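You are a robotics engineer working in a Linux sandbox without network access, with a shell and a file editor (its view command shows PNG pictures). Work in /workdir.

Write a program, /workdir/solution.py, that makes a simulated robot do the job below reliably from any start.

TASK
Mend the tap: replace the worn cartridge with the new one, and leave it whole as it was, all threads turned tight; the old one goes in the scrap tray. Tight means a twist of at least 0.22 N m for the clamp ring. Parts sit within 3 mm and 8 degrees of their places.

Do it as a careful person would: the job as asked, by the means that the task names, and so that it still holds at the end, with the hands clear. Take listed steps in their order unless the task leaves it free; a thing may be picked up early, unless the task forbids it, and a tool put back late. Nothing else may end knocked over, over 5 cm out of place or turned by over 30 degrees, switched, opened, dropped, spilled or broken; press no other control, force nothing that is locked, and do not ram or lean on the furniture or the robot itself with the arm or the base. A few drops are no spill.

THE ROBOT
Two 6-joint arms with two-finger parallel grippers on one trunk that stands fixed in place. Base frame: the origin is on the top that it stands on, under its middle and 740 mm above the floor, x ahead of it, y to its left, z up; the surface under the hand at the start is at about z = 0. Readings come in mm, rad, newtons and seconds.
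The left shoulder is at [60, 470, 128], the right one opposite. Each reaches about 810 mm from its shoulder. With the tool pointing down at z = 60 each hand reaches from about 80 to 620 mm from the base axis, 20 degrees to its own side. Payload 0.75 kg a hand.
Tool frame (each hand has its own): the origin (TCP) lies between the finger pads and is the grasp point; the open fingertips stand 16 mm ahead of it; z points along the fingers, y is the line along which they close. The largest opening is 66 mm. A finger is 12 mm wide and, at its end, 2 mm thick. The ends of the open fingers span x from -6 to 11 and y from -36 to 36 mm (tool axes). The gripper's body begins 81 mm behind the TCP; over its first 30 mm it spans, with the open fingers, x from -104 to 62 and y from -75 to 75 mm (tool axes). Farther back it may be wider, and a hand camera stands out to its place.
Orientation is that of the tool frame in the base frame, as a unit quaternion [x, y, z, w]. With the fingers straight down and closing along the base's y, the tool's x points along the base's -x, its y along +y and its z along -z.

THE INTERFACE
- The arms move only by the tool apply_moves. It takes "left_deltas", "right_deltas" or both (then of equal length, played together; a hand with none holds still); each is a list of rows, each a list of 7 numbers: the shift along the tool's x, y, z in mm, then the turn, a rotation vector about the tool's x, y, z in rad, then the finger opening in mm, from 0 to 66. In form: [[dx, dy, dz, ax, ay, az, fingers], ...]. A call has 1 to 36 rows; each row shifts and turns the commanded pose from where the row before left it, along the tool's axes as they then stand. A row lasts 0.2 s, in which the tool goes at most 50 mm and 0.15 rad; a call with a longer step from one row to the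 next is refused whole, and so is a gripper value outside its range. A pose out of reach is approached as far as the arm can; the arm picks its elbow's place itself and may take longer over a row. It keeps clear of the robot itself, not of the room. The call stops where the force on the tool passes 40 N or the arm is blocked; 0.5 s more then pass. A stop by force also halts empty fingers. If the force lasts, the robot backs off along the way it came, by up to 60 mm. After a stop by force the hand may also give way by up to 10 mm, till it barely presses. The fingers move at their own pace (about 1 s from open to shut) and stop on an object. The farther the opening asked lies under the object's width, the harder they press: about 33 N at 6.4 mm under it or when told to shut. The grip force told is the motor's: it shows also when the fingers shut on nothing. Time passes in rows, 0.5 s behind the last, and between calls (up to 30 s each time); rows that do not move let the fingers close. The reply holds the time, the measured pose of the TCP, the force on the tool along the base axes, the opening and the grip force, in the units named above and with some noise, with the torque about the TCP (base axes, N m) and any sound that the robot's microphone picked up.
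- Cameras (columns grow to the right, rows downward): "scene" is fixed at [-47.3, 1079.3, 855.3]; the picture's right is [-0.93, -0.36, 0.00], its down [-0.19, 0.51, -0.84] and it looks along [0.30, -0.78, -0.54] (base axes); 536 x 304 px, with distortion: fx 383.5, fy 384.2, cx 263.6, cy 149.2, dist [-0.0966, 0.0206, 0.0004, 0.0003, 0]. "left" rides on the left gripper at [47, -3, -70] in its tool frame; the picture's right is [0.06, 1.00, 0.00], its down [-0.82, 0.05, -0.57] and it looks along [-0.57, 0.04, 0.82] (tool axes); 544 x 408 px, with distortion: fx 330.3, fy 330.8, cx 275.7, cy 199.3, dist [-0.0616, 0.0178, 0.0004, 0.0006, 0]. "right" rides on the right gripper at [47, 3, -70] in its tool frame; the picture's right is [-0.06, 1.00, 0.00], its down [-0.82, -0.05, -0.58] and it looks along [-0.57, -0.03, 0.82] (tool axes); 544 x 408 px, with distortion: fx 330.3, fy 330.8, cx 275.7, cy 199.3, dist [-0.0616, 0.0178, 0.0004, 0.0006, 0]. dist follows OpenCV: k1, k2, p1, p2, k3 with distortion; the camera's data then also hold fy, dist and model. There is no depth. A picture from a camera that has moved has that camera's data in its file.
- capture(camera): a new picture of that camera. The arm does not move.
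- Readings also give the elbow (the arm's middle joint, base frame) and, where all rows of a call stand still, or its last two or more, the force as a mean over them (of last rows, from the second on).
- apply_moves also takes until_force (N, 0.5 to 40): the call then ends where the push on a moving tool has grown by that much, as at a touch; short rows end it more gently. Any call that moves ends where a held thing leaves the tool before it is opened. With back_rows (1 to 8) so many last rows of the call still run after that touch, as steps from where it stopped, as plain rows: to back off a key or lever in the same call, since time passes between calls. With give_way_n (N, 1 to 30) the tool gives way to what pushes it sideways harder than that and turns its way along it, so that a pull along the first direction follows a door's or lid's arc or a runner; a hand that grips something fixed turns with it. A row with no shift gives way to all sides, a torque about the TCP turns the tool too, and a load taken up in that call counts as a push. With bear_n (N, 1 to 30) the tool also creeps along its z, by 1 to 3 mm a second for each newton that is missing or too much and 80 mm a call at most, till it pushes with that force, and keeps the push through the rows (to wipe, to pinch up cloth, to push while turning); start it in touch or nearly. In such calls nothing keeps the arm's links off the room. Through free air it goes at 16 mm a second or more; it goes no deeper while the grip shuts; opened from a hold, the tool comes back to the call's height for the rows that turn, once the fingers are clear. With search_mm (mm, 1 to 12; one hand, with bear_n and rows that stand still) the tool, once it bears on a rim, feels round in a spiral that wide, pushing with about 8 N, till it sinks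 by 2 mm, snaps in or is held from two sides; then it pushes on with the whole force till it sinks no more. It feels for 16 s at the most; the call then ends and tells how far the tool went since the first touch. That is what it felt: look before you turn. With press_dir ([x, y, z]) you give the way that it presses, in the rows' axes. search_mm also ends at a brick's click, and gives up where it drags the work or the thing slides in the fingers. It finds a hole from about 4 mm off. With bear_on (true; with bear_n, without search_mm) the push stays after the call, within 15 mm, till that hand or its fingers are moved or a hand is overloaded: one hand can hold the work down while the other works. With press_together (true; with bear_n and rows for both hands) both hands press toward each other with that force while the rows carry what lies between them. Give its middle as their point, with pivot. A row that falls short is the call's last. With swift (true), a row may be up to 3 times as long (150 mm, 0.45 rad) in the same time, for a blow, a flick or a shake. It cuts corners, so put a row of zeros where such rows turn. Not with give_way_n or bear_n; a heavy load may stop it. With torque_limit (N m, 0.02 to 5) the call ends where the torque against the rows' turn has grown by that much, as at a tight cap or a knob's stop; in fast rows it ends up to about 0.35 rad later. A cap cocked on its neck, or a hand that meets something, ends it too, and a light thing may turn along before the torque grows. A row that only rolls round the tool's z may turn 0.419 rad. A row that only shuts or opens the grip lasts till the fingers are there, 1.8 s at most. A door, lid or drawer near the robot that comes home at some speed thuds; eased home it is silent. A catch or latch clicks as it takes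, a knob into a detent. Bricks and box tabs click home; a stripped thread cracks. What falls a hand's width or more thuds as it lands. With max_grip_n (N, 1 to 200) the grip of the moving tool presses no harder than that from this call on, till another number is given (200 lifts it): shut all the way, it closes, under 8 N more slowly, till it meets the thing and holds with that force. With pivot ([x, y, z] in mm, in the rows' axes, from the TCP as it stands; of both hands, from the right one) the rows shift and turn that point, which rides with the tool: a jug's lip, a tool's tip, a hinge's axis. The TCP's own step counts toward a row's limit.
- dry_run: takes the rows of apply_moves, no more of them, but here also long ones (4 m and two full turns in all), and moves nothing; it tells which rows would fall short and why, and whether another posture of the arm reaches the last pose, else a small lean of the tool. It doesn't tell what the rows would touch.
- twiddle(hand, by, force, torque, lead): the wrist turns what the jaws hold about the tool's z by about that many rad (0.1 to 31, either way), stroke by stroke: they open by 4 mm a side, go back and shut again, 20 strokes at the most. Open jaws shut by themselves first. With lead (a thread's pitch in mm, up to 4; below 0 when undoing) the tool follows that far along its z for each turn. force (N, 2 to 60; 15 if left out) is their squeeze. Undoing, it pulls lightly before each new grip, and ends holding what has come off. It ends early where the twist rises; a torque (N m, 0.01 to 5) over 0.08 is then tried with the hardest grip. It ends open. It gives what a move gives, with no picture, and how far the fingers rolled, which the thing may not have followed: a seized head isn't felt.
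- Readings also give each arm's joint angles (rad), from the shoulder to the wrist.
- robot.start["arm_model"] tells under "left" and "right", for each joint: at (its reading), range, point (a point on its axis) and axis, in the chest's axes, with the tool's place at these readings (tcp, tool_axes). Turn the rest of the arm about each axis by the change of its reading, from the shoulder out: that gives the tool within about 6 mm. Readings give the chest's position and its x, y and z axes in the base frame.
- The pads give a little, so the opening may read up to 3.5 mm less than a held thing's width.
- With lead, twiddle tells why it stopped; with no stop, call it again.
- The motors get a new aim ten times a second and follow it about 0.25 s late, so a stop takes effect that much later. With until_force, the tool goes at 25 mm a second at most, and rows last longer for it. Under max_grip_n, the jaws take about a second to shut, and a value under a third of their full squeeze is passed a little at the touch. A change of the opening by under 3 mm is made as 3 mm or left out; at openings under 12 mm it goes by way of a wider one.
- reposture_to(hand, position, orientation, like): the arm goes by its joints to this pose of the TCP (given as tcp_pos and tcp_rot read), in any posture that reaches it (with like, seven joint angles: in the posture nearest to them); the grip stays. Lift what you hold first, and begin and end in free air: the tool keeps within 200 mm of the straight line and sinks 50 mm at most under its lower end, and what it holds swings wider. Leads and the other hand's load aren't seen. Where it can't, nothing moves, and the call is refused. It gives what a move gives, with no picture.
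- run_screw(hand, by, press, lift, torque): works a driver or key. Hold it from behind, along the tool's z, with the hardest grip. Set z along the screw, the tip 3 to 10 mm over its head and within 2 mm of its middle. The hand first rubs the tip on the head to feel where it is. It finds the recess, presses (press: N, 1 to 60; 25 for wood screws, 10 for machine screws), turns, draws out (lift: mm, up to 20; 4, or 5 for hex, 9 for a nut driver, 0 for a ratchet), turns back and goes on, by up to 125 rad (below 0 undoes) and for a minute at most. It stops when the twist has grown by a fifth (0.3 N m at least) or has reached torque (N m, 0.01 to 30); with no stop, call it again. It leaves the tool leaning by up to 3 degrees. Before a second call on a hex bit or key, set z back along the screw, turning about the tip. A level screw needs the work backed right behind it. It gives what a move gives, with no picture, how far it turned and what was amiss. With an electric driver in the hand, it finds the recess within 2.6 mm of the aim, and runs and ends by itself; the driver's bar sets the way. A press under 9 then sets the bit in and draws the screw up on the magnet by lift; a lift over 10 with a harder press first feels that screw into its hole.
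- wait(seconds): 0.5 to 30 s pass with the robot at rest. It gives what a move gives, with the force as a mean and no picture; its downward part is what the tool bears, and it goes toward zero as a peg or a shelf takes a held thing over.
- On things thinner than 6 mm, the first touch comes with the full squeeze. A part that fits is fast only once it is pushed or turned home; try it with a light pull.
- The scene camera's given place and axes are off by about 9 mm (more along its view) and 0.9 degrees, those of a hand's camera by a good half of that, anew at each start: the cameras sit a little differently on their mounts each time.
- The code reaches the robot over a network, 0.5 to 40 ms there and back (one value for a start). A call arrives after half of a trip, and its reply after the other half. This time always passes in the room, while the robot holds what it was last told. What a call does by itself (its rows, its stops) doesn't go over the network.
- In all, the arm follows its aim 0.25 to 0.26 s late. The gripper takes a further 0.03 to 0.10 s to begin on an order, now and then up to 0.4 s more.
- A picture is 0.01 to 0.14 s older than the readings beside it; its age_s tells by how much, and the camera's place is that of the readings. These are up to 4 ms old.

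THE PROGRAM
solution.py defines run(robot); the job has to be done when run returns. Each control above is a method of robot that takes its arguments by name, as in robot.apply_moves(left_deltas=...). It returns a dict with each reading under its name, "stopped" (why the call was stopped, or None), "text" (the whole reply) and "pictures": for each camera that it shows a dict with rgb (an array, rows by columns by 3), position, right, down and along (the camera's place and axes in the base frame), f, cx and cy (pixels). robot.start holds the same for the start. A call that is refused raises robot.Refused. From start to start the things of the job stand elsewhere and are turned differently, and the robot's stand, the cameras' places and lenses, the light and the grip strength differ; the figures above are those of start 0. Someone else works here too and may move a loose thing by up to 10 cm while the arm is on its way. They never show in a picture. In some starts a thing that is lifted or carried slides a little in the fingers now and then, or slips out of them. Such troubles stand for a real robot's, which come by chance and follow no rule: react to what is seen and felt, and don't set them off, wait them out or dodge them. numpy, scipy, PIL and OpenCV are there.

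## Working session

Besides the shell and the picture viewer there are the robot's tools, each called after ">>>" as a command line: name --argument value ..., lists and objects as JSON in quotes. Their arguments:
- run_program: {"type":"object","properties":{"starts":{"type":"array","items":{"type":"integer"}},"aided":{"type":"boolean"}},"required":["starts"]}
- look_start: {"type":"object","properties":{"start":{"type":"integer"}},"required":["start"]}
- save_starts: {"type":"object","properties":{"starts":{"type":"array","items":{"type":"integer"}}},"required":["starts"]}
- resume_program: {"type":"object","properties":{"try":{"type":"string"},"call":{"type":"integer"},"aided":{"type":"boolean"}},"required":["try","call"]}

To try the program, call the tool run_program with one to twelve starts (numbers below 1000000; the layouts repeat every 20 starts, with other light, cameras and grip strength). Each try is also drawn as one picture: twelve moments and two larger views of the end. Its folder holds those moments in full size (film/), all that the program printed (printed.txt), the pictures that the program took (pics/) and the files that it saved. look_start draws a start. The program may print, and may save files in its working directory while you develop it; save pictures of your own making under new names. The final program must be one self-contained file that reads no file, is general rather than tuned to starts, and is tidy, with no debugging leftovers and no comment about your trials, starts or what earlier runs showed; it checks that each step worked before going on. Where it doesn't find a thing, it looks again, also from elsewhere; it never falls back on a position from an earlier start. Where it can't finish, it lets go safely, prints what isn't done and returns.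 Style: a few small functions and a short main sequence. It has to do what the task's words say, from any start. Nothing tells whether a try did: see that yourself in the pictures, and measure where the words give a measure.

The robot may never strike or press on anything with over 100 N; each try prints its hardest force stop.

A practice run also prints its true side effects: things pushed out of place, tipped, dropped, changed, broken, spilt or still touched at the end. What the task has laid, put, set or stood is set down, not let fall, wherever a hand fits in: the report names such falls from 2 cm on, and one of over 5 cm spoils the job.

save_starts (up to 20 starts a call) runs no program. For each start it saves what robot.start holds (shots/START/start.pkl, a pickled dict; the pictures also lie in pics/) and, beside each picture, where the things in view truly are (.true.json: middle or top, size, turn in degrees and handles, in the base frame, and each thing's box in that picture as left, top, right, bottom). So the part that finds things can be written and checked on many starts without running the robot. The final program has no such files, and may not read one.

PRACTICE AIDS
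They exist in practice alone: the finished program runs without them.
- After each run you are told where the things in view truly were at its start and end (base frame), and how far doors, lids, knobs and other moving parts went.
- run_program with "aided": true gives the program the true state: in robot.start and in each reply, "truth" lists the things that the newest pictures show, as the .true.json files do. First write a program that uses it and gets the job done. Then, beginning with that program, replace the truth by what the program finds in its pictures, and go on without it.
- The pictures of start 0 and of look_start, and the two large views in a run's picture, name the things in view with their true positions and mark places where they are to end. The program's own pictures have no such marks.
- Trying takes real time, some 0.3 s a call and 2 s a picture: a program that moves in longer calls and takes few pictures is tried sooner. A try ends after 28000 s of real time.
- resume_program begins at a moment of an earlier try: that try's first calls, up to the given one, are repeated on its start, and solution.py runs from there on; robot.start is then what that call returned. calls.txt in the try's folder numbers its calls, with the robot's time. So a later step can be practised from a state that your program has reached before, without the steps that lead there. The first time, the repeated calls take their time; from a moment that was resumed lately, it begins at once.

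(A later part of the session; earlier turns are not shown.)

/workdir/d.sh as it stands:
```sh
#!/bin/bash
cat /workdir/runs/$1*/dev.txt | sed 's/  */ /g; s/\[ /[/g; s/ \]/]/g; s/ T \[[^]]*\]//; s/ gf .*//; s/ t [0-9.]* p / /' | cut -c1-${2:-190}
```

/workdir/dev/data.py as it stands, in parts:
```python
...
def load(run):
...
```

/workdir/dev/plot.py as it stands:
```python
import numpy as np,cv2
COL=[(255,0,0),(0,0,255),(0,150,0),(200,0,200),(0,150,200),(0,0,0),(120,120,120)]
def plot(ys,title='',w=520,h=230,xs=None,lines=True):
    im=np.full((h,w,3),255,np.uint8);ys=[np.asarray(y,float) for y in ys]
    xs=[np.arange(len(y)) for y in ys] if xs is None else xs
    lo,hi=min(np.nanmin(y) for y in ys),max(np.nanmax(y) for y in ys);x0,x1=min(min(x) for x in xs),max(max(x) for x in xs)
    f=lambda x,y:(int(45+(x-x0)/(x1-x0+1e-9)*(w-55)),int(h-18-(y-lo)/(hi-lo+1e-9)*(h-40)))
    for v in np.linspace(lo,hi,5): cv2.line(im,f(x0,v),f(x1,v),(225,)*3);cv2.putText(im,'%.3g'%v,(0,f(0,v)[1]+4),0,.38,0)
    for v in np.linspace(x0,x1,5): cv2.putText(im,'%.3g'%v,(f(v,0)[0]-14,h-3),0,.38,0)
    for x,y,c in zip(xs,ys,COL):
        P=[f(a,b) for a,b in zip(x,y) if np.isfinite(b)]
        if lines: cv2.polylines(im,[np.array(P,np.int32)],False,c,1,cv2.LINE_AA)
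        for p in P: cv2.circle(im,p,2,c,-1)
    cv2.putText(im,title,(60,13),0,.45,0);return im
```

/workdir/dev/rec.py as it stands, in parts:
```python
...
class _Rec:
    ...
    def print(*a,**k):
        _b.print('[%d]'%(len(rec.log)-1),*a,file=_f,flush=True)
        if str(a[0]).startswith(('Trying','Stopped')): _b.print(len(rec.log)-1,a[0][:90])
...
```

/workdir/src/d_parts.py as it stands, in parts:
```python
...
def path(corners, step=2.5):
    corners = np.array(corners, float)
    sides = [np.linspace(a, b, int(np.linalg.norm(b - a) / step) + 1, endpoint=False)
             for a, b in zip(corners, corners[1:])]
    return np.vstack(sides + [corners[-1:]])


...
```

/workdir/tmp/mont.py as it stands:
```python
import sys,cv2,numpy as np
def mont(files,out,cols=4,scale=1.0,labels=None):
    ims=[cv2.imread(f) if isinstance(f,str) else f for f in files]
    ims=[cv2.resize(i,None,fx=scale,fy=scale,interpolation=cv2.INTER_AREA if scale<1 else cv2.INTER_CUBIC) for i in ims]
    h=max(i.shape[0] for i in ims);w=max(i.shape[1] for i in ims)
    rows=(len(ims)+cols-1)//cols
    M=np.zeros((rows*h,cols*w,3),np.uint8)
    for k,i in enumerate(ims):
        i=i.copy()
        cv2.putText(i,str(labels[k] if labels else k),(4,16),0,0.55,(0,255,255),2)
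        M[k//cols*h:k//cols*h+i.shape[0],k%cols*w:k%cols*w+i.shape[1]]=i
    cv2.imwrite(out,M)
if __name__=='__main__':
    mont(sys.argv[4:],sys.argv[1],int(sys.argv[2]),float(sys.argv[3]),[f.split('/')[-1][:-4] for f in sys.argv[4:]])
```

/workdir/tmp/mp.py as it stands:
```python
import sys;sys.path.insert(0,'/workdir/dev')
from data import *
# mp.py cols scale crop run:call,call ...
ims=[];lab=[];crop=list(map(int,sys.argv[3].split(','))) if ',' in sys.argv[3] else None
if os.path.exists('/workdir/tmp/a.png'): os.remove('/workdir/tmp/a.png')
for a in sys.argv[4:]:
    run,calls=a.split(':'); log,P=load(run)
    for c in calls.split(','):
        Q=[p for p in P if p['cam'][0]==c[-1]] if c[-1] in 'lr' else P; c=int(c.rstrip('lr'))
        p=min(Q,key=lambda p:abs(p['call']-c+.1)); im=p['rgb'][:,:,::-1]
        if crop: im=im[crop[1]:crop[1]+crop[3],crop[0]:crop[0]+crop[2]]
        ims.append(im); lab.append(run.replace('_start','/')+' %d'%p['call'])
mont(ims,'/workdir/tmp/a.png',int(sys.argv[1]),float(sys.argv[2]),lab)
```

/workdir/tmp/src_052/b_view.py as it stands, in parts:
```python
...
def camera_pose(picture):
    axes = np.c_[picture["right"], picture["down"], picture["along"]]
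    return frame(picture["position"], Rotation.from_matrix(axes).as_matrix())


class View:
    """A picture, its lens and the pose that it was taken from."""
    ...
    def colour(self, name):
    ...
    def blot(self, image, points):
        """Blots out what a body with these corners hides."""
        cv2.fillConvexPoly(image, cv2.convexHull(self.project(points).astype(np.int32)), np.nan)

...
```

>>> run_program --starts '[167,168,170,173,174,175,176,177,178,179]' --aided true

```text
start 167: the program ran to its end; ended at 1119 s after 590 calls; force stops 0; side effects: none; picture: runs/053_start167/film.png
truly, at the start (base frame, mm): new cartridge middle [218.0, -82.0, 33.0], turned -178.0 degrees; tap lever middle [220.0, 100.0, 157.0], turned -90.0 degrees; chrome shroud middle [250.0, 100.0, 115.0], turned -90.0 degrees; scrap tray top [257.0, -230.0, 4.0], turned -122.0 degrees; leaflet middle [486.0, 223.0, 133.0], turned -109.0 degrees; scrap tray middle [257.0, -230.0, 13.0], turned -122.0 degrees
truly, at the end (base frame, mm): tap lever middle [220.0, 100.0, 157.0], turned -89.0 degrees; chrome shroud middle [250.0, 100.0, 115.0], turned 27.0 degrees; worn cartridge middle [258.0, -237.0, 37.0], turned -119.0 degrees; scrap tray top [257.0, -230.0, 4.0], turned -122.0 degrees; scrap tray middle [257.0, -230.0, 13.0], turned -122.0 degrees; leaflet middle [486.0, 223.0, 133.0], turned -109.0 degrees
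57 Trying again: the lever is slipping from the fingers.
441 Trying again: the shroud is no longer where it was.
459 Trying again: the shroud is slipping from the fingers.

start 168: the program ran to its end; ended at 963 s after 545 calls; force stops 48, the hardest at 54 N; side effects: none; picture: runs/053_start168/film.png
truly, at the start (base frame, mm): new cartridge middle [285.0, -36.0, 33.0], turned 162.0 degrees; tap lever middle [220.0, 100.0, 157.0], turned -90.0 degrees; chrome shroud middle [250.0, 100.0, 115.0], turned -90.0 degrees; scrap tray top [137.0, -86.0, 4.0], turned 25.0 degrees; leaflet middle [480.0, 394.0, 133.0], turned -82.0 degrees
truly, at the end (base frame, mm): new cartridge middle [249.0, 100.0, 125.0], turned -91.0 degrees; tap lever middle [190.0, 230.0, 18.0], turned -87.0 degrees; clamp ring middle [250.0, 100.0, 115.0], turned -161.0 degrees; chrome shroud middle [147.0, 178.0, 25.0], turned 155.0 degrees; worn cartridge middle [139.0, -88.0, 37.0], turned -90.0 degrees; scrap tray top [137.0, -86.0, 4.0], turned 25.0 degrees; scrap tray middle [137.0, -86.0, 13.0], turned 25.0 degrees; leaflet middle [480.0, 394.0, 133.0], turned -82.0 degrees
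360 Trying again: the shroud is slipping from the fingers.
393 Trying again: the hand does not get to the shroud.
413 Trying again: the hand does not get to the shroud.
434 Trying again: the hand does not get to the shroud.
454 Trying again: the hand does not get to the shroud.
475 Trying again: the hand does not get to the shroud.
499 Trying again: the hand does not get to the shroud.
521 Trying again: the hand does not get to the shroud.
542 Trying again: the hand does not get to the shroud.
542 Stopped, as the shroud could not be brought to its place. Not done:

start 170: the program ran to its end; ended at 1359 s after 596 calls; force stops 0; side effects: monobloc dome on the floor; picture: runs/053_start170/film.png
truly, at the start (base frame, mm): new cartridge middle [245.0, -16.0, 33.0], turned -164.0 degrees; tap lever middle [220.0, 100.0, 157.0], turned -90.0 degrees; chrome shroud middle [250.0, 100.0, 115.0], turned -90.0 degrees; scrap tray top [156.0, -208.0, 4.0], turned -62.0 degrees; leaflet middle [547.0, 250.0, 133.0], turned -94.0 degrees; scrap tray middle [156.0, -208.0, 13.0], turned -62.0 degrees
truly, at the end (base frame, mm): 
339 Trying again: the shroud is slipping from the fingers.
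402 Trying again: the left hand does not find the shroud.
433 Trying again: the right arm did not get there: it fell short.
441 Trying again: the right arm did not get there: it fell short.
489 Trying again: the right hand does not find the shroud.
546 Trying again: the left hand does not find the shroud.
577 Trying again: the right arm did not get there: it fell short.
585 Trying again: the right arm did not get there: it fell short.
593 Trying again: the right arm did not get there: it fell short.
593 Stopped, as the shroud could not be brought to its place. Not done:

start 173: the program ran to its end; ended at 2164 s after 1056 calls; force stops 0; side effects: none; picture: runs/053_start173/film.png
truly, at the start (base frame, mm): new cartridge middle [275.0, 117.0, 33.0], turned 7.0 degrees; tap lever middle [270.0, 0.0, 157.0], turned -90.0 degrees; chrome shroud middle [300.0, 0.0, 115.0], turned -90.0 degrees; scrap tray top [193.0, -197.0, 4.0], turned -51.0 degrees; scrap tray middle [193.0, -197.0, 13.0], turned -51.0 degrees; leaflet middle [547.0, 147.0, 133.0], turned -97.0 degrees
truly, at the end (base frame, mm): tap lever middle [270.0, -1.0, 158.0], turned -89.0 degrees; chrome shroud middle [300.0, 0.0, 115.0], turned -44.0 degrees; worn cartridge middle [191.0, -198.0, 37.0], turned -89.0 degrees; scrap tray top [193.0, -197.0, 4.0], turned -51.0 degrees; scrap tray middle [193.0, -197.0, 13.0], turned -51.0 degrees; leaflet middle [547.0, 147.0, 133.0], turned -97.0 degrees
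182 Trying again: the worn cartridge is slipping from the fingers.
368 Trying again: the shroud is slipping from the fingers.
489 Trying again: the shroud does not go on.
595 Trying again: the shroud does not go on.
700 Trying again: the shroud does not go on.
848 Trying again: the lever is slipping from the fingers.
937 Trying again: the lever is slipping from the fingers.

start 174: the program ran to its end; ended at 1212 s after 426 calls; force stops 0; side effects: none; picture: runs/053_start174/film.png
truly, at the start (base frame, mm): new cartridge middle [137.0, -153.0, 33.0], turned 92.0 degrees; tap lever middle [220.0, 100.0, 157.0], turned -90.0 degrees; chrome shroud middle [250.0, 100.0, 115.0], turned -90.0 degrees; scrap tray top [272.0, -130.0, 4.0], turned -54.0 degrees; leaflet middle [390.0, 371.0, 133.0], turned -73.0 degrees; scrap tray middle [272.0, -130.0, 13.0], turned -54.0 degrees
truly, at the end (base frame, mm): new cartridge middle [137.0, -153.0, 33.0], turned 92.0 degrees; tap lever middle [189.0, 228.0, 18.0], turned -90.0 degrees; clamp ring middle [250.0, 100.0, 115.0], turned -89.0 degrees; chrome shroud middle [260.0, 196.0, 23.0], turned 54.0 degrees; worn cartridge middle [248.0, 100.0, 125.0], turned -90.0 degrees; scrap tray top [272.0, -130.0, 4.0], turned -54.0 degrees; scrap tray middle [272.0, -130.0, 13.0], turned -54.0 degrees; leaflet middle [412.0, 291.0, 20.0], turned -47.0 degrees
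62 Trying again: the lever is slipping from the fingers.
140 Trying again: the shroud is slipping from the fingers.
198 Trying again: the left hand does not find the shroud.
241 Trying again: the right arm did not get there: it fell short.
249 Trying again: the right arm did not get there: it fell short.
257 Trying again: the right arm did not get there: it fell short.
265 Trying again: the right arm did not get there: it fell short.
315 Trying again: the right hand does not find the shroud.
374 Trying again: the left hand does not find the shroud.
423 Trying again: the right hand does not find the shroud.
423 Stopped, as the right hand does not find the shroud. Not done:

start 175: the program ran to its end; ended at 2381 s after 884 calls; force stops 2, the hardest at 40 N; side effects: none; picture: runs/053_start175/film.png
truly, at the start (base frame, mm): new cartridge middle [245.0, -54.0, 33.0], turned -175.0 degrees; tap lever middle [220.0, 100.0, 157.0], turned -90.0 degrees; chrome shroud middle [250.0, 100.0, 115.0], turned -90.0 degrees; scrap tray top [89.0, -135.0, 4.0], turned -100.0 degrees; leaflet middle [448.0, 249.0, 133.0], turned -91.0 degrees
truly, at the end (base frame, mm): tap lever middle [220.0, 100.0, 157.0], turned -90.0 degrees; chrome shroud middle [250.0, 100.0, 115.0], turned 66.0 degrees; worn cartridge middle [91.0, -138.0, 37.0], turned -60.0 degrees; scrap tray top [89.0, -135.0, 4.0], turned -100.0 degrees; scrap tray middle [89.0, -135.0, 13.0], turned -100.0 degrees
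74 Trying again: the lever is slipping from the fingers.
127 Trying again: the left hand does not find the lever.
173 Trying again: the right hand does not find the lever.
203 Trying again: the left arm did not get there: stopped in row 10 (left hand): the force on 
277 Trying again: the left hand does not find the lever.
318 Trying again: the right hand does not find the lever.
671 Trying again: the shroud is slipping from the fingers.

start 176: the program ran to its end; ended at 1052 s after 406 calls; force stops 0; side effects: none; picture: runs/053_start176/film.png
truly, at the start (base frame, mm): tap lever middle [320.0, 100.0, 157.0], turned -90.0 degrees; chrome shroud middle [350.0, 100.0, 115.0], turned -90.0 degrees; scrap tray top [297.0, -129.0, 4.0], turned -146.0 degrees; scrap tray middle [297.0, -129.0, 13.0], turned -146.0 degrees; leaflet middle [527.0, 296.0, 133.0], turned -93.0 degrees
truly, at the end (base frame, mm): new cartridge middle [153.0, -130.0, 33.0], turned -9.0 degrees; tap lever middle [348.0, 243.0, 18.0], turned 120.0 degrees; clamp ring middle [350.0, 100.0, 115.0], turned -89.0 degrees; chrome shroud middle [111.0, 336.0, 25.0], turned 60.0 degrees; worn cartridge middle [348.0, 100.0, 125.0], turned -90.0 degrees; scrap tray top [297.0, -129.0, 4.0], turned -146.0 degrees; scrap tray middle [297.0, -129.0, 13.0], turned -146.0 degrees; leaflet middle [552.0, 304.0, 133.0], turned -99.0 degrees
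68 Trying again: the lever is slipping from the fingers.
203 Trying again: the shroud is slipping from the fingers.
261 Trying again: the left hand does not find the shroud.
308 Trying again: the right hand does not find the shroud.
337 Trying again: the left arm did not get there: it fell short.
349 Trying again: the left arm did not get there: it fell short.
361 Trying again: the left arm did not get there: it fell short.
375 Trying again: the left arm did not get there: it fell short.
390 Trying again: the left arm did not get there: it fell short.
402 Trying again: the left arm did not get there: it fell short.
402 Stopped, as the left arm did not get there: it fell short. Not done:

start 177: the program ran to its end; ended at 18 s after 17 calls; force stops 0; side effects: none; picture: runs/053_start177/film.png
truly, at the start (base frame, mm): new cartridge middle [140.0, -182.0, 33.0], turned -96.0 degrees; tap lever middle [220.0, 50.0, 157.0], turned -90.0 degrees; chrome shroud middle [250.0, 50.0, 115.0], turned -90.0 degrees; scrap tray top [292.0, -161.0, 4.0], turned -64.0 degrees; scrap tray middle [292.0, -161.0, 13.0], turned -64.0 degrees; leaflet middle [528.0, 250.0, 133.0], turned -105.0 degrees
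truly, at the end (base frame, mm): new cartridge middle [140.0, -182.0, 33.0], turned -96.0 degrees; tap lever middle [220.0, 50.0, 157.0], turned -90.0 degrees; chrome shroud middle [250.0, 50.0, 115.0], turned -90.0 degrees; scrap tray top [292.0, -161.0, 4.0], turned -64.0 degrees; scrap tray middle [292.0, -161.0, 13.0], turned -64.0 degrees; leaflet middle [528.0, 250.0, 133.0], turned -105.0 degrees
13 Stopped, as the tap is nowhere to be seen. Not done:

start 178: the program ran to its end; ended at 1045 s after 638 calls; force stops 0; side effects: none; picture: runs/053_start178/film.png
truly, at the start (base frame, mm): new cartridge middle [251.0, -19.0, 33.0], turned -36.0 degrees; tap lever middle [220.0, 100.0, 157.0], turned -90.0 degrees; chrome shroud middle [250.0, 100.0, 115.0], turned -90.0 degrees; leaflet middle [470.0, 373.0, 133.0], turned -77.0 degrees
truly, at the end (base frame, mm): tap lever middle [220.0, 99.0, 157.0], turned -89.0 degrees; chrome shroud middle [250.0, 100.0, 115.0], turned -77.0 degrees; worn cartridge middle [186.0, -134.0, 37.0], turned -90.0 degrees; scrap tray top [186.0, -130.0, 4.0], turned -59.0 degrees; scrap tray middle [186.0, -130.0, 13.0], turned -59.0 degrees; leaflet middle [470.0, 373.0, 133.0], turned -77.0 degrees
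62 Trying again: the lever is slipping from the fingers.
408 Trying again: the shroud is slipping from the fingers.
475 Trying again: the hand does not get to the shroud.
508 Trying again: the hand does not get to the shroud.

start 179: the program ran to its end; ended at 1063 s after 601 calls; force stops 1, the hardest at 61 N; side effects: none; picture: runs/053_start179/film.png
truly, at the start (base frame, mm): new cartridge middle [293.0, -78.0, 33.0], turned 125.0 degrees; tap lever middle [270.0, 100.0, 157.0], turned -90.0 degrees; chrome shroud middle [300.0, 100.0, 115.0], turned -90.0 degrees; scrap tray top [143.0, -126.0, 4.0], turned -53.0 degrees; scrap tray middle [143.0, -126.0, 13.0], turned -53.0 degrees; leaflet middle [565.0, 325.0, 133.0], turned -86.0 degrees
truly, at the end (base frame, mm): tap lever middle [270.0, 100.0, 157.0], turned -90.0 degrees; chrome shroud middle [300.0, 100.0, 115.0], turned 157.0 degrees; worn cartridge middle [142.0, -132.0, 37.0], turned -89.0 degrees; scrap tray top [143.0, -126.0, 4.0], turned -53.0 degrees; scrap tray middle [143.0, -126.0, 13.0], turned -53.0 degrees; leaflet middle [565.0, 325.0, 133.0], turned -86.0 degrees
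91 Trying again: the shroud is slipping from the fingers.
458 Trying again: the left hand has met something.
518 Trying again: the lever is slipping from the fingers.
```

```bash
cd /workdir && ./d.sh 053_start177 150; python3 tmp/mp.py 3 .8 - 053_start177:1,3,5,7,9,11; ls runs/053_start177/pics; cat dev/data.py
```

```text
[2] mount right [0.24 3.88 -2.62] [0.23 -0.08 0.6]
[4] mount left [-0.22 -2.56 2.17] [-0.46 -0.28 -0.84]
[5] find_tap left 0.20379873 [264. 45. 0.] 0.0
[7] find_tap left 0.17162119 [273. 24. 0.] 20.0
[9] find_tap left 0.22839269 [264. 48. 0.] 0.0
[11] find_tap left 0.2559473 [264. 42. 0.] 0.0
[13] find_tap left 0.28355283 [267. 27. 0.] 0.0
[13] Stopped, as the tap is nowhere to be seen. Not done: take off the lever; take off the shroud; unscrew the clamp ring; put the worn cartridge in t
000_left.json
000_left.png
000_right.json
000_right.png
000_scene.json
000_scene.png
002_right.json
002_right.png
004_left.json
004_left.png
005_left.json
005_left.png
008_left.json
008_left.png
010_left.json
010_left.png
012_left.json
012_left.png
015_left.json
015_left.png
import pickle,glob,cv2,numpy as np,sys,os,json
sys.path.insert(0,'/workdir/tmp')
from mont import mont
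from scipy.spatial.transform import Rotation as Rot
np.set_printoptions(precision=2, suppress=True, linewidth=170)
def load(run):
    d=glob.glob(f'/workdir/runs/{run}')[0] if not os.path.exists(run) else run
    log=pickle.load(open(d+'/log.pkl','rb'))
    files=sorted([f for f in glob.glob(d+'/pics/*.png') if not os.path.basename(f).startswith('000_')],key=lambda f:int(os.path.basename(f).split('_')[0]))
    ncap=sum(1 for l in log if l[0]=='capture')
    files=files[len(files)-ncap:]
    out=[];last=log[0][2];k=0
    for i,(n,kw,r) in enumerate(log):
        if 'left_tcp_pos' in r: last=r
        if n=='capture':
            c=kw['camera'];p=dict(r['pictures'][c]);p['rgb']=cv2.imread(files[k])[:,:,::-1].copy();p['file']=files[k];k+=1
            assert c in p['file'],(c,p['file'])
            p['cam']=c;p['read']=last;p['truth']=r.get('truth');p['call']=i
            out.append(p)
    return log,out
def thing(truth,name):
    for t in truth or []:
        if t['name']==name and 'centre' in t: return t
```

View /workdir/tmp/a.png

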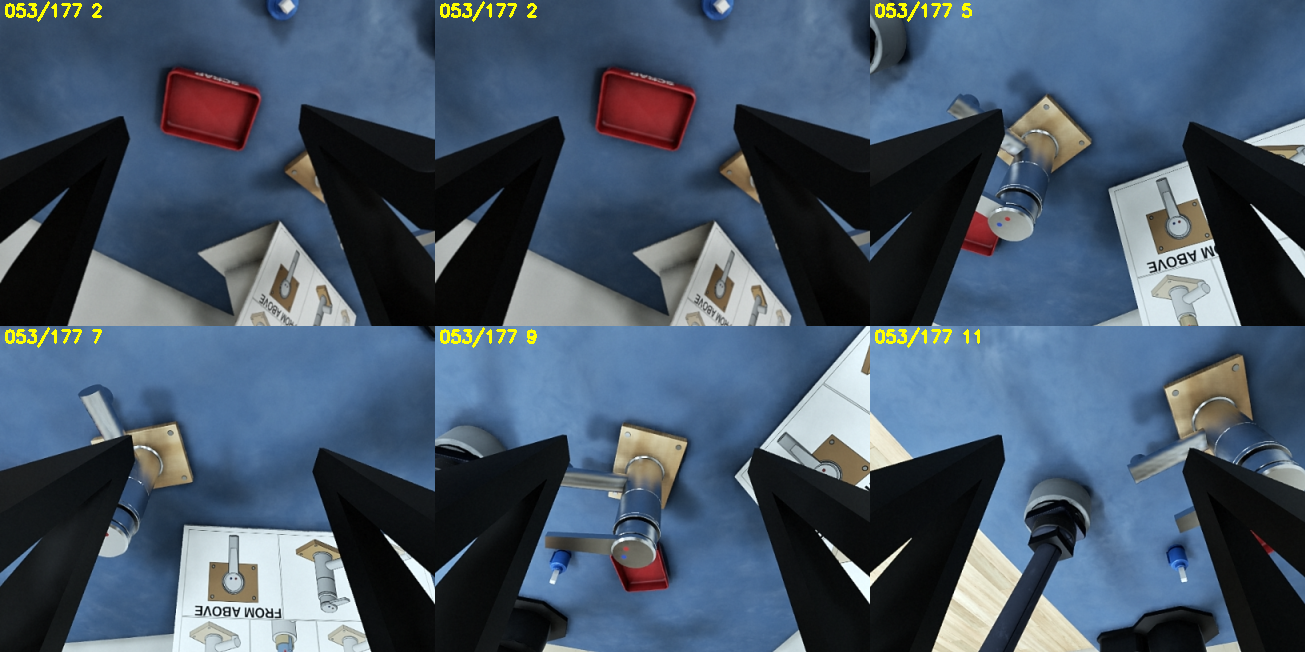

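```bash
cd /workdir && cat > tmp/c177.py <<'EOF'
import sys; sys.path.insert(0,'/workdir/dev')
from S import *
log,P=load('053_start177'); ims=[]
for p in P[2:]:
    v=View(p,camera_pose(p))
    m=np.dstack([v.colour('blue'),v.colour('table'),v.colour('wood')])*255
    ims+=[m.astype(np.uint8)]
    r,g,b=v.red+6,v.green+6,v.blue+6; bl=(b>1.15*r)&(b>45)
    print(p['call'],np.median(r[bl]),np.median(g[bl]),np.median(b[bl]),v.colour('blue').mean(),v.colour('table').mean())
mont(ims,'/workdir/tmp/a.png',3,.8,[str(p['call']) for p in P[2:]])
pickle.dump(P,open('/workdir/tmp/p177.pkl','wb'))
EOF
python3 tmp/c177.py; grep -h find_tap runs/0[345]*/dev.txt | awk '{print $1, substr($4,1,4)}' | sort | uniq -c | awk '{printf "%s:%s x%s  ", $2,$3,$1}'
```

```text
5 73.45128 103.83558 140.87773 6.758218e-05 0.6112808
7 82.809845 116.60155 156.84724 0.0 0.63810194
9 83.85078 116.76672 157.51634 0.0025861447 0.6252208
11 98.02987 134.13086 175.93683 0.003153835 0.6072845
13 80.29296 113.942764 154.52722 0.0 0.56341463
[11]:0.25 x1  [11]:0.37 x1  [13]:0.28 x1  [5]:0.19 x1  [5]:0.20 x1  [5]:0.23 x1  [5]:0.24 x1  [5]:0.32 x1  [5]:0.33 x1  [5]:0.34 x1  [5]:0.37 x2  [5]:0.39 x1  [5]:0.40 x1  [5]:0.41 x1  [5]:0.42 x1  [5]:0.45 x2  [5]:0.46 x2  [5]:0.47 x1  [5]:0.49 x1  [5]:0.50 x3  [5]:0.52 x2  [5]:0.53 x1  [5]:0.54 x2  [5]:0.56 x3  [5]:0.58 x3  [5]:0.59 x2  [5]:0.60 x3  [5]:0.61 x3  [5]:0.62 x1  [5]:0.64 x3  [5]:0.68 x2  [5]:0.69 x2  [5]:0.71 x1  [7]:0.10 x1  [7]:0.17 x1  [7]:0.34 x2  [9]:0.22 x1  [9]:0.25 x1  
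```

View /workdir/tmp/a.png

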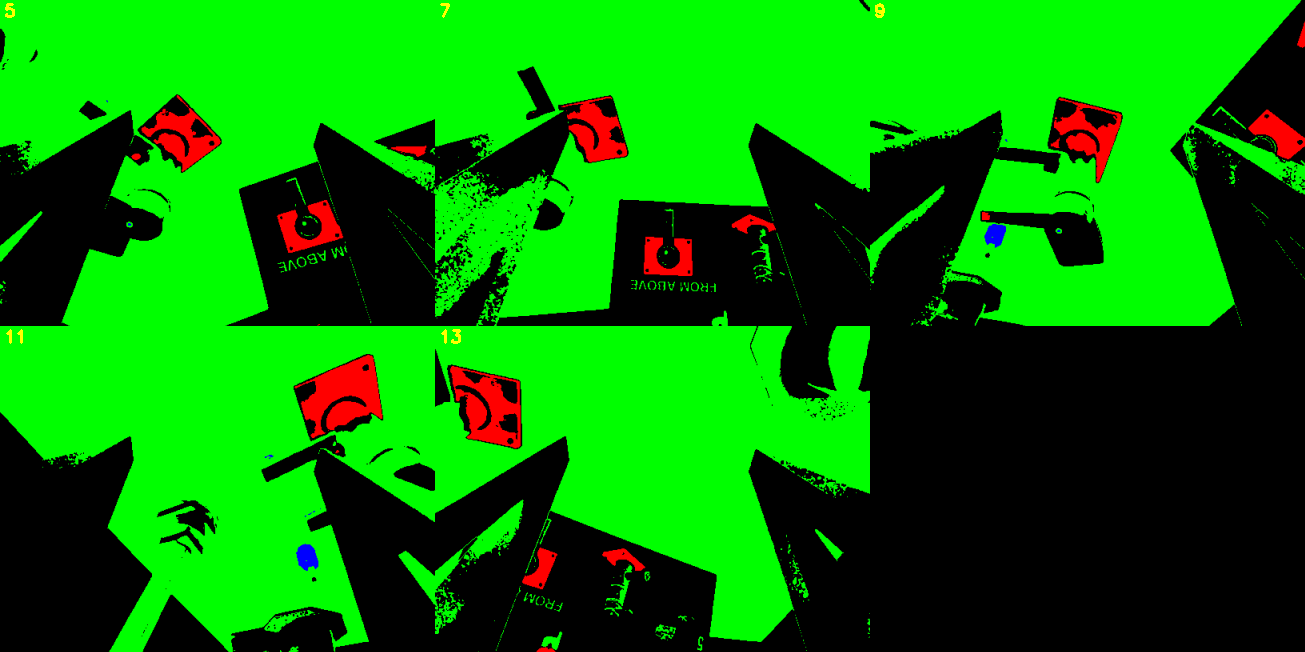

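```bash
cd /workdir && ls shots | sort -n | tr '\n' ' '; du -sh shots; ls shots/1 shots/1/pics; cat > tmp/c177b.py <<'EOF'
import sys; sys.path.insert(0,'/workdir/dev')
from S import *
P=pickle.load(open('/workdir/tmp/p177.pkl','rb'))
p=P[4]; v=View(p,camera_pose(p))
for y in range(128,180,8): print([tuple(int(c) for c in v.rgb[y,x]) for x in range(240,312,12)])
EOF
python3 tmp/c177b.py
```

```text
0 1 2 3 4 5 6 7 8 9 10 11 12 13 14 15 16 17 18 19 52M	shots
shots/1:
pics
start.pkl

shots/1/pics:
000_left.json
000_left.png
000_left.true.json
000_right.json
000_right.png
000_right.true.json
000_scene.json
000_scene.png
000_scene.true.json
[(230, 225, 200), (96, 89, 64), (76, 73, 66), (33, 52, 77), (52, 78, 109), (60, 87, 120)]
[(191, 205, 211), (216, 210, 179), (204, 189, 148), (224, 214, 182), (100, 90, 70), (50, 61, 73)]
[(187, 176, 140), (187, 172, 135), (193, 178, 138), (205, 197, 162), (207, 198, 164), (204, 193, 157)]
[(182, 168, 132), (160, 140, 100), (171, 151, 112), (186, 175, 138), (198, 188, 152), (170, 161, 131)]
[(161, 147, 114), (120, 101, 70), (130, 115, 88), (172, 158, 124), (185, 170, 134), (182, 165, 126)]
[(167, 156, 125), (134, 126, 109), (128, 110, 80), (174, 182, 180), (170, 155, 118), (185, 170, 128)]
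[(71, 78, 81), (157, 143, 110), (153, 137, 101), (145, 130, 99), (139, 122, 90), (182, 162, 121)]
```

>>> save_starts --starts '[200,201,202,203,204,205,206,207,208,209,210,211,212,213,214,215,216,217,218,219]'

```text
shots/200: start.pkl, pics/000_scene.true.json, pics/000_right.true.json, pics/000_left.true.json
shots/201: start.pkl, pics/000_scene.true.json, pics/000_right.true.json, pics/000_left.true.json
shots/202: start.pkl, pics/000_scene.true.json, pics/000_right.true.json, pics/000_left.true.json
shots/203: start.pkl, pics/000_scene.true.json, pics/000_right.true.json, pics/000_left.true.json
shots/204: start.pkl, pics/000_scene.true.json, pics/000_right.true.json, pics/000_left.true.json
shots/205: start.pkl, pics/000_scene.true.json, pics/000_right.true.json, pics/000_left.true.json
shots/206: start.pkl, pics/000_scene.true.json, pics/000_right.true.json, pics/000_left.true.json
shots/207: start.pkl, pics/000_scene.true.json, pics/000_right.true.json, pics/000_left.true.json
shots/208: start.pkl, pics/000_scene.true.json, pics/000_right.true.json, pics/000_left.true.json
shots/209: start.pkl, pics/000_scene.true.json, pics/000_right.true.json, pics/000_left.true.json
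shots/210: start.pkl, pics/000_scene.true.json, pics/000_right.true.json, pics/000_left.true.json
shots/211: start.pkl, pics/000_scene.true.json, pics/000_right.true.json, pics/000_left.true.json
shots/212: start.pkl, pics/000_scene.true.json, pics/000_right.true.json, pics/000_left.true.json
shots/213: start.pkl, pics/000_scene.true.json, pics/000_right.true.json, pics/000_left.true.json
shots/214: start.pkl, pics/000_scene.true.json, pics/000_right.true.json, pics/000_left.true.json
shots/215: start.pkl, pics/000_scene.true.json, pics/000_right.true.json, pics/000_left.true.json
shots/216: start.pkl, pics/000_scene.true.json, pics/000_right.true.json, pics/000_left.true.json
shots/217: start.pkl, pics/000_scene.true.json, pics/000_right.true.json, pics/000_left.true.json
shots/218: start.pkl, pics/000_scene.true.json, pics/000_right.true.json, pics/000_left.true.json
shots/219: start.pkl, pics/000_scene.true.json, pics/000_right.true.json, pics/000_left.true.json
```

>>> save_starts --starts '[220,221,222,223,224,225,226,227,228,229,230,231,232,233,234,235,236,237,238,239]'

```text
shots/220: start.pkl, pics/000_scene.true.json, pics/000_right.true.json, pics/000_left.true.json
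shots/221: start.pkl, pics/000_scene.true.json, pics/000_right.true.json, pics/000_left.true.json
shots/222: start.pkl, pics/000_scene.true.json, pics/000_right.true.json, pics/000_left.true.json
shots/223: start.pkl, pics/000_scene.true.json, pics/000_right.true.json, pics/000_left.true.json
shots/224: start.pkl, pics/000_scene.true.json, pics/000_right.true.json, pics/000_left.true.json
shots/225: start.pkl, pics/000_scene.true.json, pics/000_right.true.json, pics/000_left.true.json
shots/226: start.pkl, pics/000_scene.true.json, pics/000_right.true.json, pics/000_left.true.json
shots/227: start.pkl, pics/000_scene.true.json, pics/000_right.true.json, pics/000_left.true.json
shots/228: start.pkl, pics/000_scene.true.json, pics/000_right.true.json, pics/000_left.true.json
shots/229: start.pkl, pics/000_scene.true.json, pics/000_right.true.json, pics/000_left.true.json
shots/230: start.pkl, pics/000_scene.true.json, pics/000_right.true.json, pics/000_left.true.json
shots/231: start.pkl, pics/000_scene.true.json, pics/000_right.true.json, pics/000_left.true.json
shots/232: start.pkl, pics/000_scene.true.json, pics/000_right.true.json, pics/000_left.true.json
shots/233: start.pkl, pics/000_scene.true.json, pics/000_right.true.json, pics/000_left.true.json
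shots/234: start.pkl, pics/000_scene.true.json, pics/000_right.true.json, pics/000_left.true.json
shots/235: start.pkl, pics/000_scene.true.json, pics/000_right.true.json, pics/000_left.true.json
shots/236: start.pkl, pics/000_scene.true.json, pics/000_right.true.json, pics/000_left.true.json
shots/237: start.pkl, pics/000_scene.true.json, pics/000_right.true.json, pics/000_left.true.json
shots/238: start.pkl, pics/000_scene.true.json, pics/000_right.true.json, pics/000_left.true.json
shots/239: start.pkl, pics/000_scene.true.json, pics/000_right.true.json, pics/000_left.true.json
```

>>> save_starts --starts '[240,241,242,243,244,245,246,247,248,249,250,251,252,253,254,255,256,257,258,259]'

```text
shots/240: start.pkl, pics/000_scene.true.json, pics/000_right.true.json, pics/000_left.true.json
shots/241: start.pkl, pics/000_scene.true.json, pics/000_right.true.json, pics/000_left.true.json
shots/242: start.pkl, pics/000_scene.true.json, pics/000_right.true.json, pics/000_left.true.json
shots/243: start.pkl, pics/000_scene.true.json, pics/000_right.true.json, pics/000_left.true.json
shots/244: start.pkl, pics/000_scene.true.json, pics/000_right.true.json, pics/000_left.true.json
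shots/245: start.pkl, pics/000_scene.true.json, pics/000_right.true.json, pics/000_left.true.json
shots/246: start.pkl, pics/000_scene.true.json, pics/000_right.true.json, pics/000_left.true.json
shots/247: start.pkl, pics/000_scene.true.json, pics/000_right.true.json, pics/000_left.true.json
shots/248: start.pkl, pics/000_scene.true.json, pics/000_right.true.json, pics/000_left.true.json
shots/249: start.pkl, pics/000_scene.true.json, pics/000_right.true.json, pics/000_left.true.json
shots/250: start.pkl, pics/000_scene.true.json, pics/000_right.true.json, pics/000_left.true.json
shots/251: start.pkl, pics/000_scene.true.json, pics/000_right.true.json, pics/000_left.true.json
shots/252: start.pkl, pics/000_scene.true.json, pics/000_right.true.json, pics/000_left.true.json
shots/253: start.pkl, pics/000_scene.true.json, pics/000_right.true.json, pics/000_left.true.json
shots/254: start.pkl, pics/000_scene.true.json, pics/000_right.true.json, pics/000_left.true.json
shots/255: start.pkl, pics/000_scene.true.json, pics/000_right.true.json, pics/000_left.true.json
shots/256: start.pkl, pics/000_scene.true.json, pics/000_right.true.json, pics/000_left.true.json
shots/257: start.pkl, pics/000_scene.true.json, pics/000_right.true.json, pics/000_left.true.json
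shots/258: start.pkl, pics/000_scene.true.json, pics/000_right.true.json, pics/000_left.true.json
shots/259: start.pkl, pics/000_scene.true.json, pics/000_right.true.json, pics/000_left.true.json
```

>>> save_starts --starts '[260,261,262,263,264,265,266,267,268,269,270,271,272,273,274,275,276,277,278,279]'

```text
shots/260: start.pkl, pics/000_scene.true.json, pics/000_right.true.json, pics/000_left.true.json
shots/261: start.pkl, pics/000_scene.true.json, pics/000_right.true.json, pics/000_left.true.json
shots/262: start.pkl, pics/000_scene.true.json, pics/000_right.true.json, pics/000_left.true.json
shots/263: start.pkl, pics/000_scene.true.json, pics/000_right.true.json, pics/000_left.true.json
shots/264: start.pkl, pics/000_scene.true.json, pics/000_right.true.json, pics/000_left.true.json
shots/265: start.pkl, pics/000_scene.true.json, pics/000_right.true.json, pics/000_left.true.json
shots/266: start.pkl, pics/000_scene.true.json, pics/000_right.true.json, pics/000_left.true.json
shots/267: start.pkl, pics/000_scene.true.json, pics/000_right.true.json, pics/000_left.true.json
shots/268: start.pkl, pics/000_scene.true.json, pics/000_right.true.json, pics/000_left.true.json
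shots/269: start.pkl, pics/000_scene.true.json, pics/000_right.true.json, pics/000_left.true.json
shots/270: start.pkl, pics/000_scene.true.json, pics/000_right.true.json, pics/000_left.true.json
shots/271: start.pkl, pics/000_scene.true.json, pics/000_right.true.json, pics/000_left.true.json
shots/272: start.pkl, pics/000_scene.true.json, pics/000_right.true.json, pics/000_left.true.json
shots/273: start.pkl, pics/000_scene.true.json, pics/000_right.true.json, pics/000_left.true.json
shots/274: start.pkl, pics/000_scene.true.json, pics/000_right.true.json, pics/000_left.true.json
shots/275: start.pkl, pics/000_scene.true.json, pics/000_right.true.json, pics/000_left.true.json
shots/276: start.pkl, pics/000_scene.true.json, pics/000_right.true.json, pics/000_left.true.json
shots/277: start.pkl, pics/000_scene.true.json, pics/000_right.true.json, pics/000_left.true.json
shots/278: start.pkl, pics/000_scene.true.json, pics/000_right.true.json, pics/000_left.true.json
shots/279: start.pkl, pics/000_scene.true.json, pics/000_right.true.json, pics/000_left.true.json
```

>>> save_starts --starts '[280,281,282,283,284,285,286,287,288,289,290,291,292,293,294,295,296,297,298,299]'

```text
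shots/280: start.pkl, pics/000_scene.true.json, pics/000_right.true.json, pics/000_left.true.json
shots/281: start.pkl, pics/000_scene.true.json, pics/000_right.true.json, pics/000_left.true.json
shots/282: start.pkl, pics/000_scene.true.json, pics/000_right.true.json, pics/000_left.true.json
shots/283: start.pkl, pics/000_scene.true.json, pics/000_right.true.json, pics/000_left.true.json
shots/284: start.pkl, pics/000_scene.true.json, pics/000_right.true.json, pics/000_left.true.json
shots/285: start.pkl, pics/000_scene.true.json, pics/000_right.true.json, pics/000_left.true.json
shots/286: start.pkl, pics/000_scene.true.json, pics/000_right.true.json, pics/000_left.true.json
shots/287: start.pkl, pics/000_scene.true.json, pics/000_right.true.json, pics/000_left.true.json
shots/288: start.pkl, pics/000_scene.true.json, pics/000_right.true.json, pics/000_left.true.json
shots/289: start.pkl, pics/000_scene.true.json, pics/000_right.true.json, pics/000_left.true.json
shots/290: start.pkl, pics/000_scene.true.json, pics/000_right.true.json, pics/000_left.true.json
shots/291: start.pkl, pics/000_scene.true.json, pics/000_right.true.json, pics/000_left.true.json
shots/292: start.pkl, pics/000_scene.true.json, pics/000_right.true.json, pics/000_left.true.json
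shots/293: start.pkl, pics/000_scene.true.json, pics/000_right.true.json, pics/000_left.true.json
shots/294: start.pkl, pics/000_scene.true.json, pics/000_right.true.json, pics/000_left.true.json
shots/295: start.pkl, pics/000_scene.true.json, pics/000_right.true.json, pics/000_left.true.json
shots/296: start.pkl, pics/000_scene.true.json, pics/000_right.true.json, pics/000_left.true.json
shots/297: start.pkl, pics/000_scene.true.json, pics/000_right.true.json, pics/000_left.true.json
shots/298: start.pkl, pics/000_scene.true.json, pics/000_right.true.json, pics/000_left.true.json
shots/299: start.pkl, pics/000_scene.true.json, pics/000_right.true.json, pics/000_left.true.json
```

>>> save_starts --starts '[300,301,302,303,304,305,306,307,308,309,310,311,312,313,314,315,316,317,318,177]'

```text
shots/300: start.pkl, pics/000_scene.true.json, pics/000_right.true.json, pics/000_left.true.json
shots/301: start.pkl, pics/000_scene.true.json, pics/000_right.true.json, pics/000_left.true.json
shots/302: start.pkl, pics/000_scene.true.json, pics/000_right.true.json, pics/000_left.true.json
shots/303: start.pkl, pics/000_scene.true.json, pics/000_right.true.json, pics/000_left.true.json
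shots/304: start.pkl, pics/000_scene.true.json, pics/000_right.true.json, pics/000_left.true.json
shots/305: start.pkl, pics/000_scene.true.json, pics/000_right.true.json, pics/000_left.true.json
shots/306: start.pkl, pics/000_scene.true.json, pics/000_right.true.json, pics/000_left.true.json
shots/307: start.pkl, pics/000_scene.true.json, pics/000_right.true.json, pics/000_left.true.json
shots/308: start.pkl, pics/000_scene.true.json, pics/000_right.true.json, pics/000_left.true.json
shots/309: start.pkl, pics/000_scene.true.json, pics/000_right.true.json, pics/000_left.true.json
shots/310: start.pkl, pics/000_scene.true.json, pics/000_right.true.json, pics/000_left.true.json
shots/311: start.pkl, pics/000_scene.true.json, pics/000_right.true.json, pics/000_left.true.json
shots/312: start.pkl, pics/000_scene.true.json, pics/000_right.true.json, pics/000_left.true.json
shots/313: start.pkl, pics/000_scene.true.json, pics/000_right.true.json, pics/000_left.true.json
shots/314: start.pkl, pics/000_scene.true.json, pics/000_right.true.json, pics/000_left.true.json
shots/315: start.pkl, pics/000_scene.true.json, pics/000_right.true.json, pics/000_left.true.json
shots/316: start.pkl, pics/000_scene.true.json, pics/000_right.true.json, pics/000_left.true.json
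shots/317: start.pkl, pics/000_scene.true.json, pics/000_right.true.json, pics/000_left.true.json
shots/318: start.pkl, pics/000_scene.true.json, pics/000_right.true.json, pics/000_left.true.json
shots/177: start.pkl, pics/000_scene.true.json, pics/000_right.true.json, pics/000_left.true.json
```

```bash
cd /workdir && cat > tmp/cast.py <<'EOF'
import sys; sys.path.insert(0,'/workdir/dev')
from S import *
rows=[]
for d in sorted(glob.glob('/workdir/shots/*'),key=lambda d:int(d.split('/')[-1])):
    s=pickle.load(open(d+'/start.pkl','rb'))
    for k,c in enumerate(('left','right')):
        p=s['pictures'][c]; v=View(p,camera_pose(p))
        r,g,b=v.red,v.green,v.blue; t=(v.colour('table')>0)&(b>50)
        t=cv2.erode(np.uint8(t),np.ones((9,9)))>0
        if t.sum()<3000: continue
        f=np.zeros(r.shape,bool); f[200:225,60:110]=1; f[200:225,440:480]=1
        noise=np.std((v.rgb[...,1]-cv2.GaussianBlur(v.rgb[...,1],(0,0),1.5))[t])
        gy,gx=np.gradient(v.rgb[...,1]); m=np.hypot(gx,gy); gb=cv2.GaussianBlur(v.rgb[...,1],(0,0),2); m2=np.hypot(*np.gradient(gb))
        sharp=np.percentile(m,99.7)/np.percentile(m2,99.7)
        rows.append([int(d.split('/')[-1]),k,np.median(g[t]),np.median(r[t]/g[t]),np.median(b[t]/g[t]),np.median(r[f]),np.median(b[f]),noise,sharp])
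R=np.array(rows); np.save('/workdir/tmp/cast.npy',R)
for j,n in enumerate('tableG r/g b/g fingerR fingerB noise sharp'.split()):
    o=np.argsort(R[:,j+2]); print(n,np.percentile(R[:,j+2],[0,2,10,50,90,98,100]),'lo',['%d%s'%(R[i,0],'lr'[int(R[i,1])]) for i in o[:5]],'hi',['%d%s'%(R[i,0],'lr'[int(R[i,1])]) for i in o[-5:]])
print(R[R[:,0]==177],len(R))
EOF
python3 tmp/cast.py
```

```text
tableG [ 53.82  62.43  68.81  83.22 100.56 114.77 193.24] lo ['200r', '271l', '13r', '228r', '202l'] hi ['204r', '16r', '215l', '229r', '304l']
r/g [0.67 0.7  0.72 0.76 0.8  0.83 0.87] lo ['14l', '312l', '177l', '309r', '4l'] hi ['276l', '10l', '240r', '269l', '304l']
b/g [1.06 1.17 1.23 1.29 1.37 1.41 1.44] lo ['304l', '10l', '276l', '240r', '273r'] hi ['220l', '220r', '316l', '203l', '237l']
fingerR [ 2.82  4.63  6.16 10.83 17.91 22.79 30.43] lo ['282r', '203r', '209l', '253r', '267r'] hi ['307l', '204r', '245l', '9r', '215l']
fingerB [ 2.79  4.6   6.05  9.99 17.75 22.23 31.63] lo ['253r', '203r', '282r', '200r', '209l'] hi ['9r', '230r', '223l', '219l', '215l']
noise [0.63 0.66 0.76 1.18 1.91 2.2  7.57] lo ['262r', '225l', '310l', '247r', '275r'] hi ['309r', '312l', '243r', '258l', '304l']
sharp [1.71 1.8  1.91 2.34 2.9  3.2  3.4 ] lo ['225l', '13r', '218r', '299r', '226l'] hi ['309l', '216l', '221l', '0l', '269l']
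[[177.     0.    88.37   0.68   1.39   9.67  13.85   1.09   3.17]
 [177.     1.    79.16   0.71   1.36   5.39   6.4    1.02   2.17]] 280
```

```bash
cd /workdir && cat > tmp/cast2.py <<'EOF'
import sys; sys.path.insert(0,'/workdir/dev')
from S import *
rows=[];ims=[];lab=[]
for d in sorted(glob.glob('/workdir/shots/*'),key=lambda d:int(d.split('/')[-1])):
    s=pickle.load(open(d+'/start.pkl','rb')); n=int(d.split('/')[-1])
    T=json.load(open(d+'/pics/000_scene.true.json')); T=T if isinstance(T,list) else T.get('things')
    tap=[t for t in T if t['name']=='chrome shroud']
    if not tap: continue
    tap=np.array(tap[0]['centre'])*(1,1,0)
    for k,c in enumerate(('left','right')):
        p=s['pictures'][c]; v=View(p,camera_pose(p))
        r,g,b=v.red,v.green,v.blue; t=(v.colour('table')>0)&(b>50)
        t=cv2.erode(np.uint8(t),np.ones((9,9)))>0
        if '%d%s'%(n,c[0]) in '304l 10l 276l 240r 273r 237l 203l 316l 312l 200r 215l 225l'.split(): ims.append(p['rgb'][:,:,::-1]); lab.append('%d%s'%(n,c[0]))
        if t.sum()<3000: continue
        m=np.zeros_like(r); v.blot(m,tap+np.array([(x,y,14) for x in(-45,45) for y in(-60,60)])); m=np.isnan(m)&(r>1.08*b)&(g>50)
        m=cv2.erode(np.uint8(m),np.ones((3,3)))>0
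        if m.sum()<1200: continue
        R_,G,B=r[m]+6,g[m]+6,b[m]+6
        rows.append([n,k,np.median(g[t]),np.median(r[t]/g[t]),np.median(b[t]/g[t]),np.median(G),np.median(R_/G),np.median(B/G),np.percentile(R_/G,10),np.percentile(G/B,10),v.colour('wood')[m].mean()])
R=np.array(rows); print(len(R))
for j,n in enumerate('tG trg tbg wG wrg wbg wrg10 wgb10 share'.split()): print(n,np.percentile(R[:,j+2],[0,2,10,50,90,98,100]),R[np.argsort(R[:,j+2])[[0,1,2,-3,-2,-1]],0])
L=np.log(R[:,2:])
for a,b in((1,4),(2,5),(1,6),(2,7)):
    k=np.polyfit(L[:,a],L[:,b],1)[0]; print(np.corrcoef(L[:,a],L[:,b])[0,1],k,L[:,b].std(),(L[:,b]-k*L[:,a]).std())
mont(ims,'/workdir/tmp/a.png',4,.6,lab)
EOF
python3 tmp/cast2.py
```

```text
198
tG [ 57.98  64.6   70.26  84.02 100.88 114.48 130.32] [ 13. 208. 283.  16. 215. 229.]
trg [0.67 0.7  0.72 0.76 0.79 0.83 0.85] [ 14. 312. 177. 276.  10. 269.]
tbg [1.14 1.17 1.22 1.29 1.38 1.42 1.44] [ 10. 276. 273. 316. 203. 237.]
wG [ 83.34  93.22 102.93 122.74 154.12 172.96 185.37] [ 13. 253. 295. 301. 241. 215.]
wrg [1.09 1.1  1.13 1.2  1.27 1.31 1.34] [312. 317. 217. 278.  10. 287.]
wbg [0.65 0.68 0.7  0.74 0.79 0.82 0.88] [ 10. 247. 287. 207. 317. 217.]
wrg10 [1.02 1.03 1.06 1.11 1.19 1.22 1.26] [240. 296.   6. 254. 278.  10.]
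wgb10 [1.02 1.06 1.09 1.15 1.24 1.29 1.45] [237.   0. 243.   7. 278.  10.]
share [0.55 0.61 0.75 0.92 0.97 0.98 1.  ] [217. 290. 237.   7. 278.  10.]
0.5113824037528155 0.5129207931582559 0.04226932545241237 0.03632428291227827
0.4112025260770863 0.4316720190061679 0.04783576435038445 0.04360440446736001
0.22506719854277302 0.2342797482573537 0.04386754556004826 0.04274204662504646
-0.007403219960083766 -0.008737811871116783 0.05378196057206299 0.05378048672000818
```

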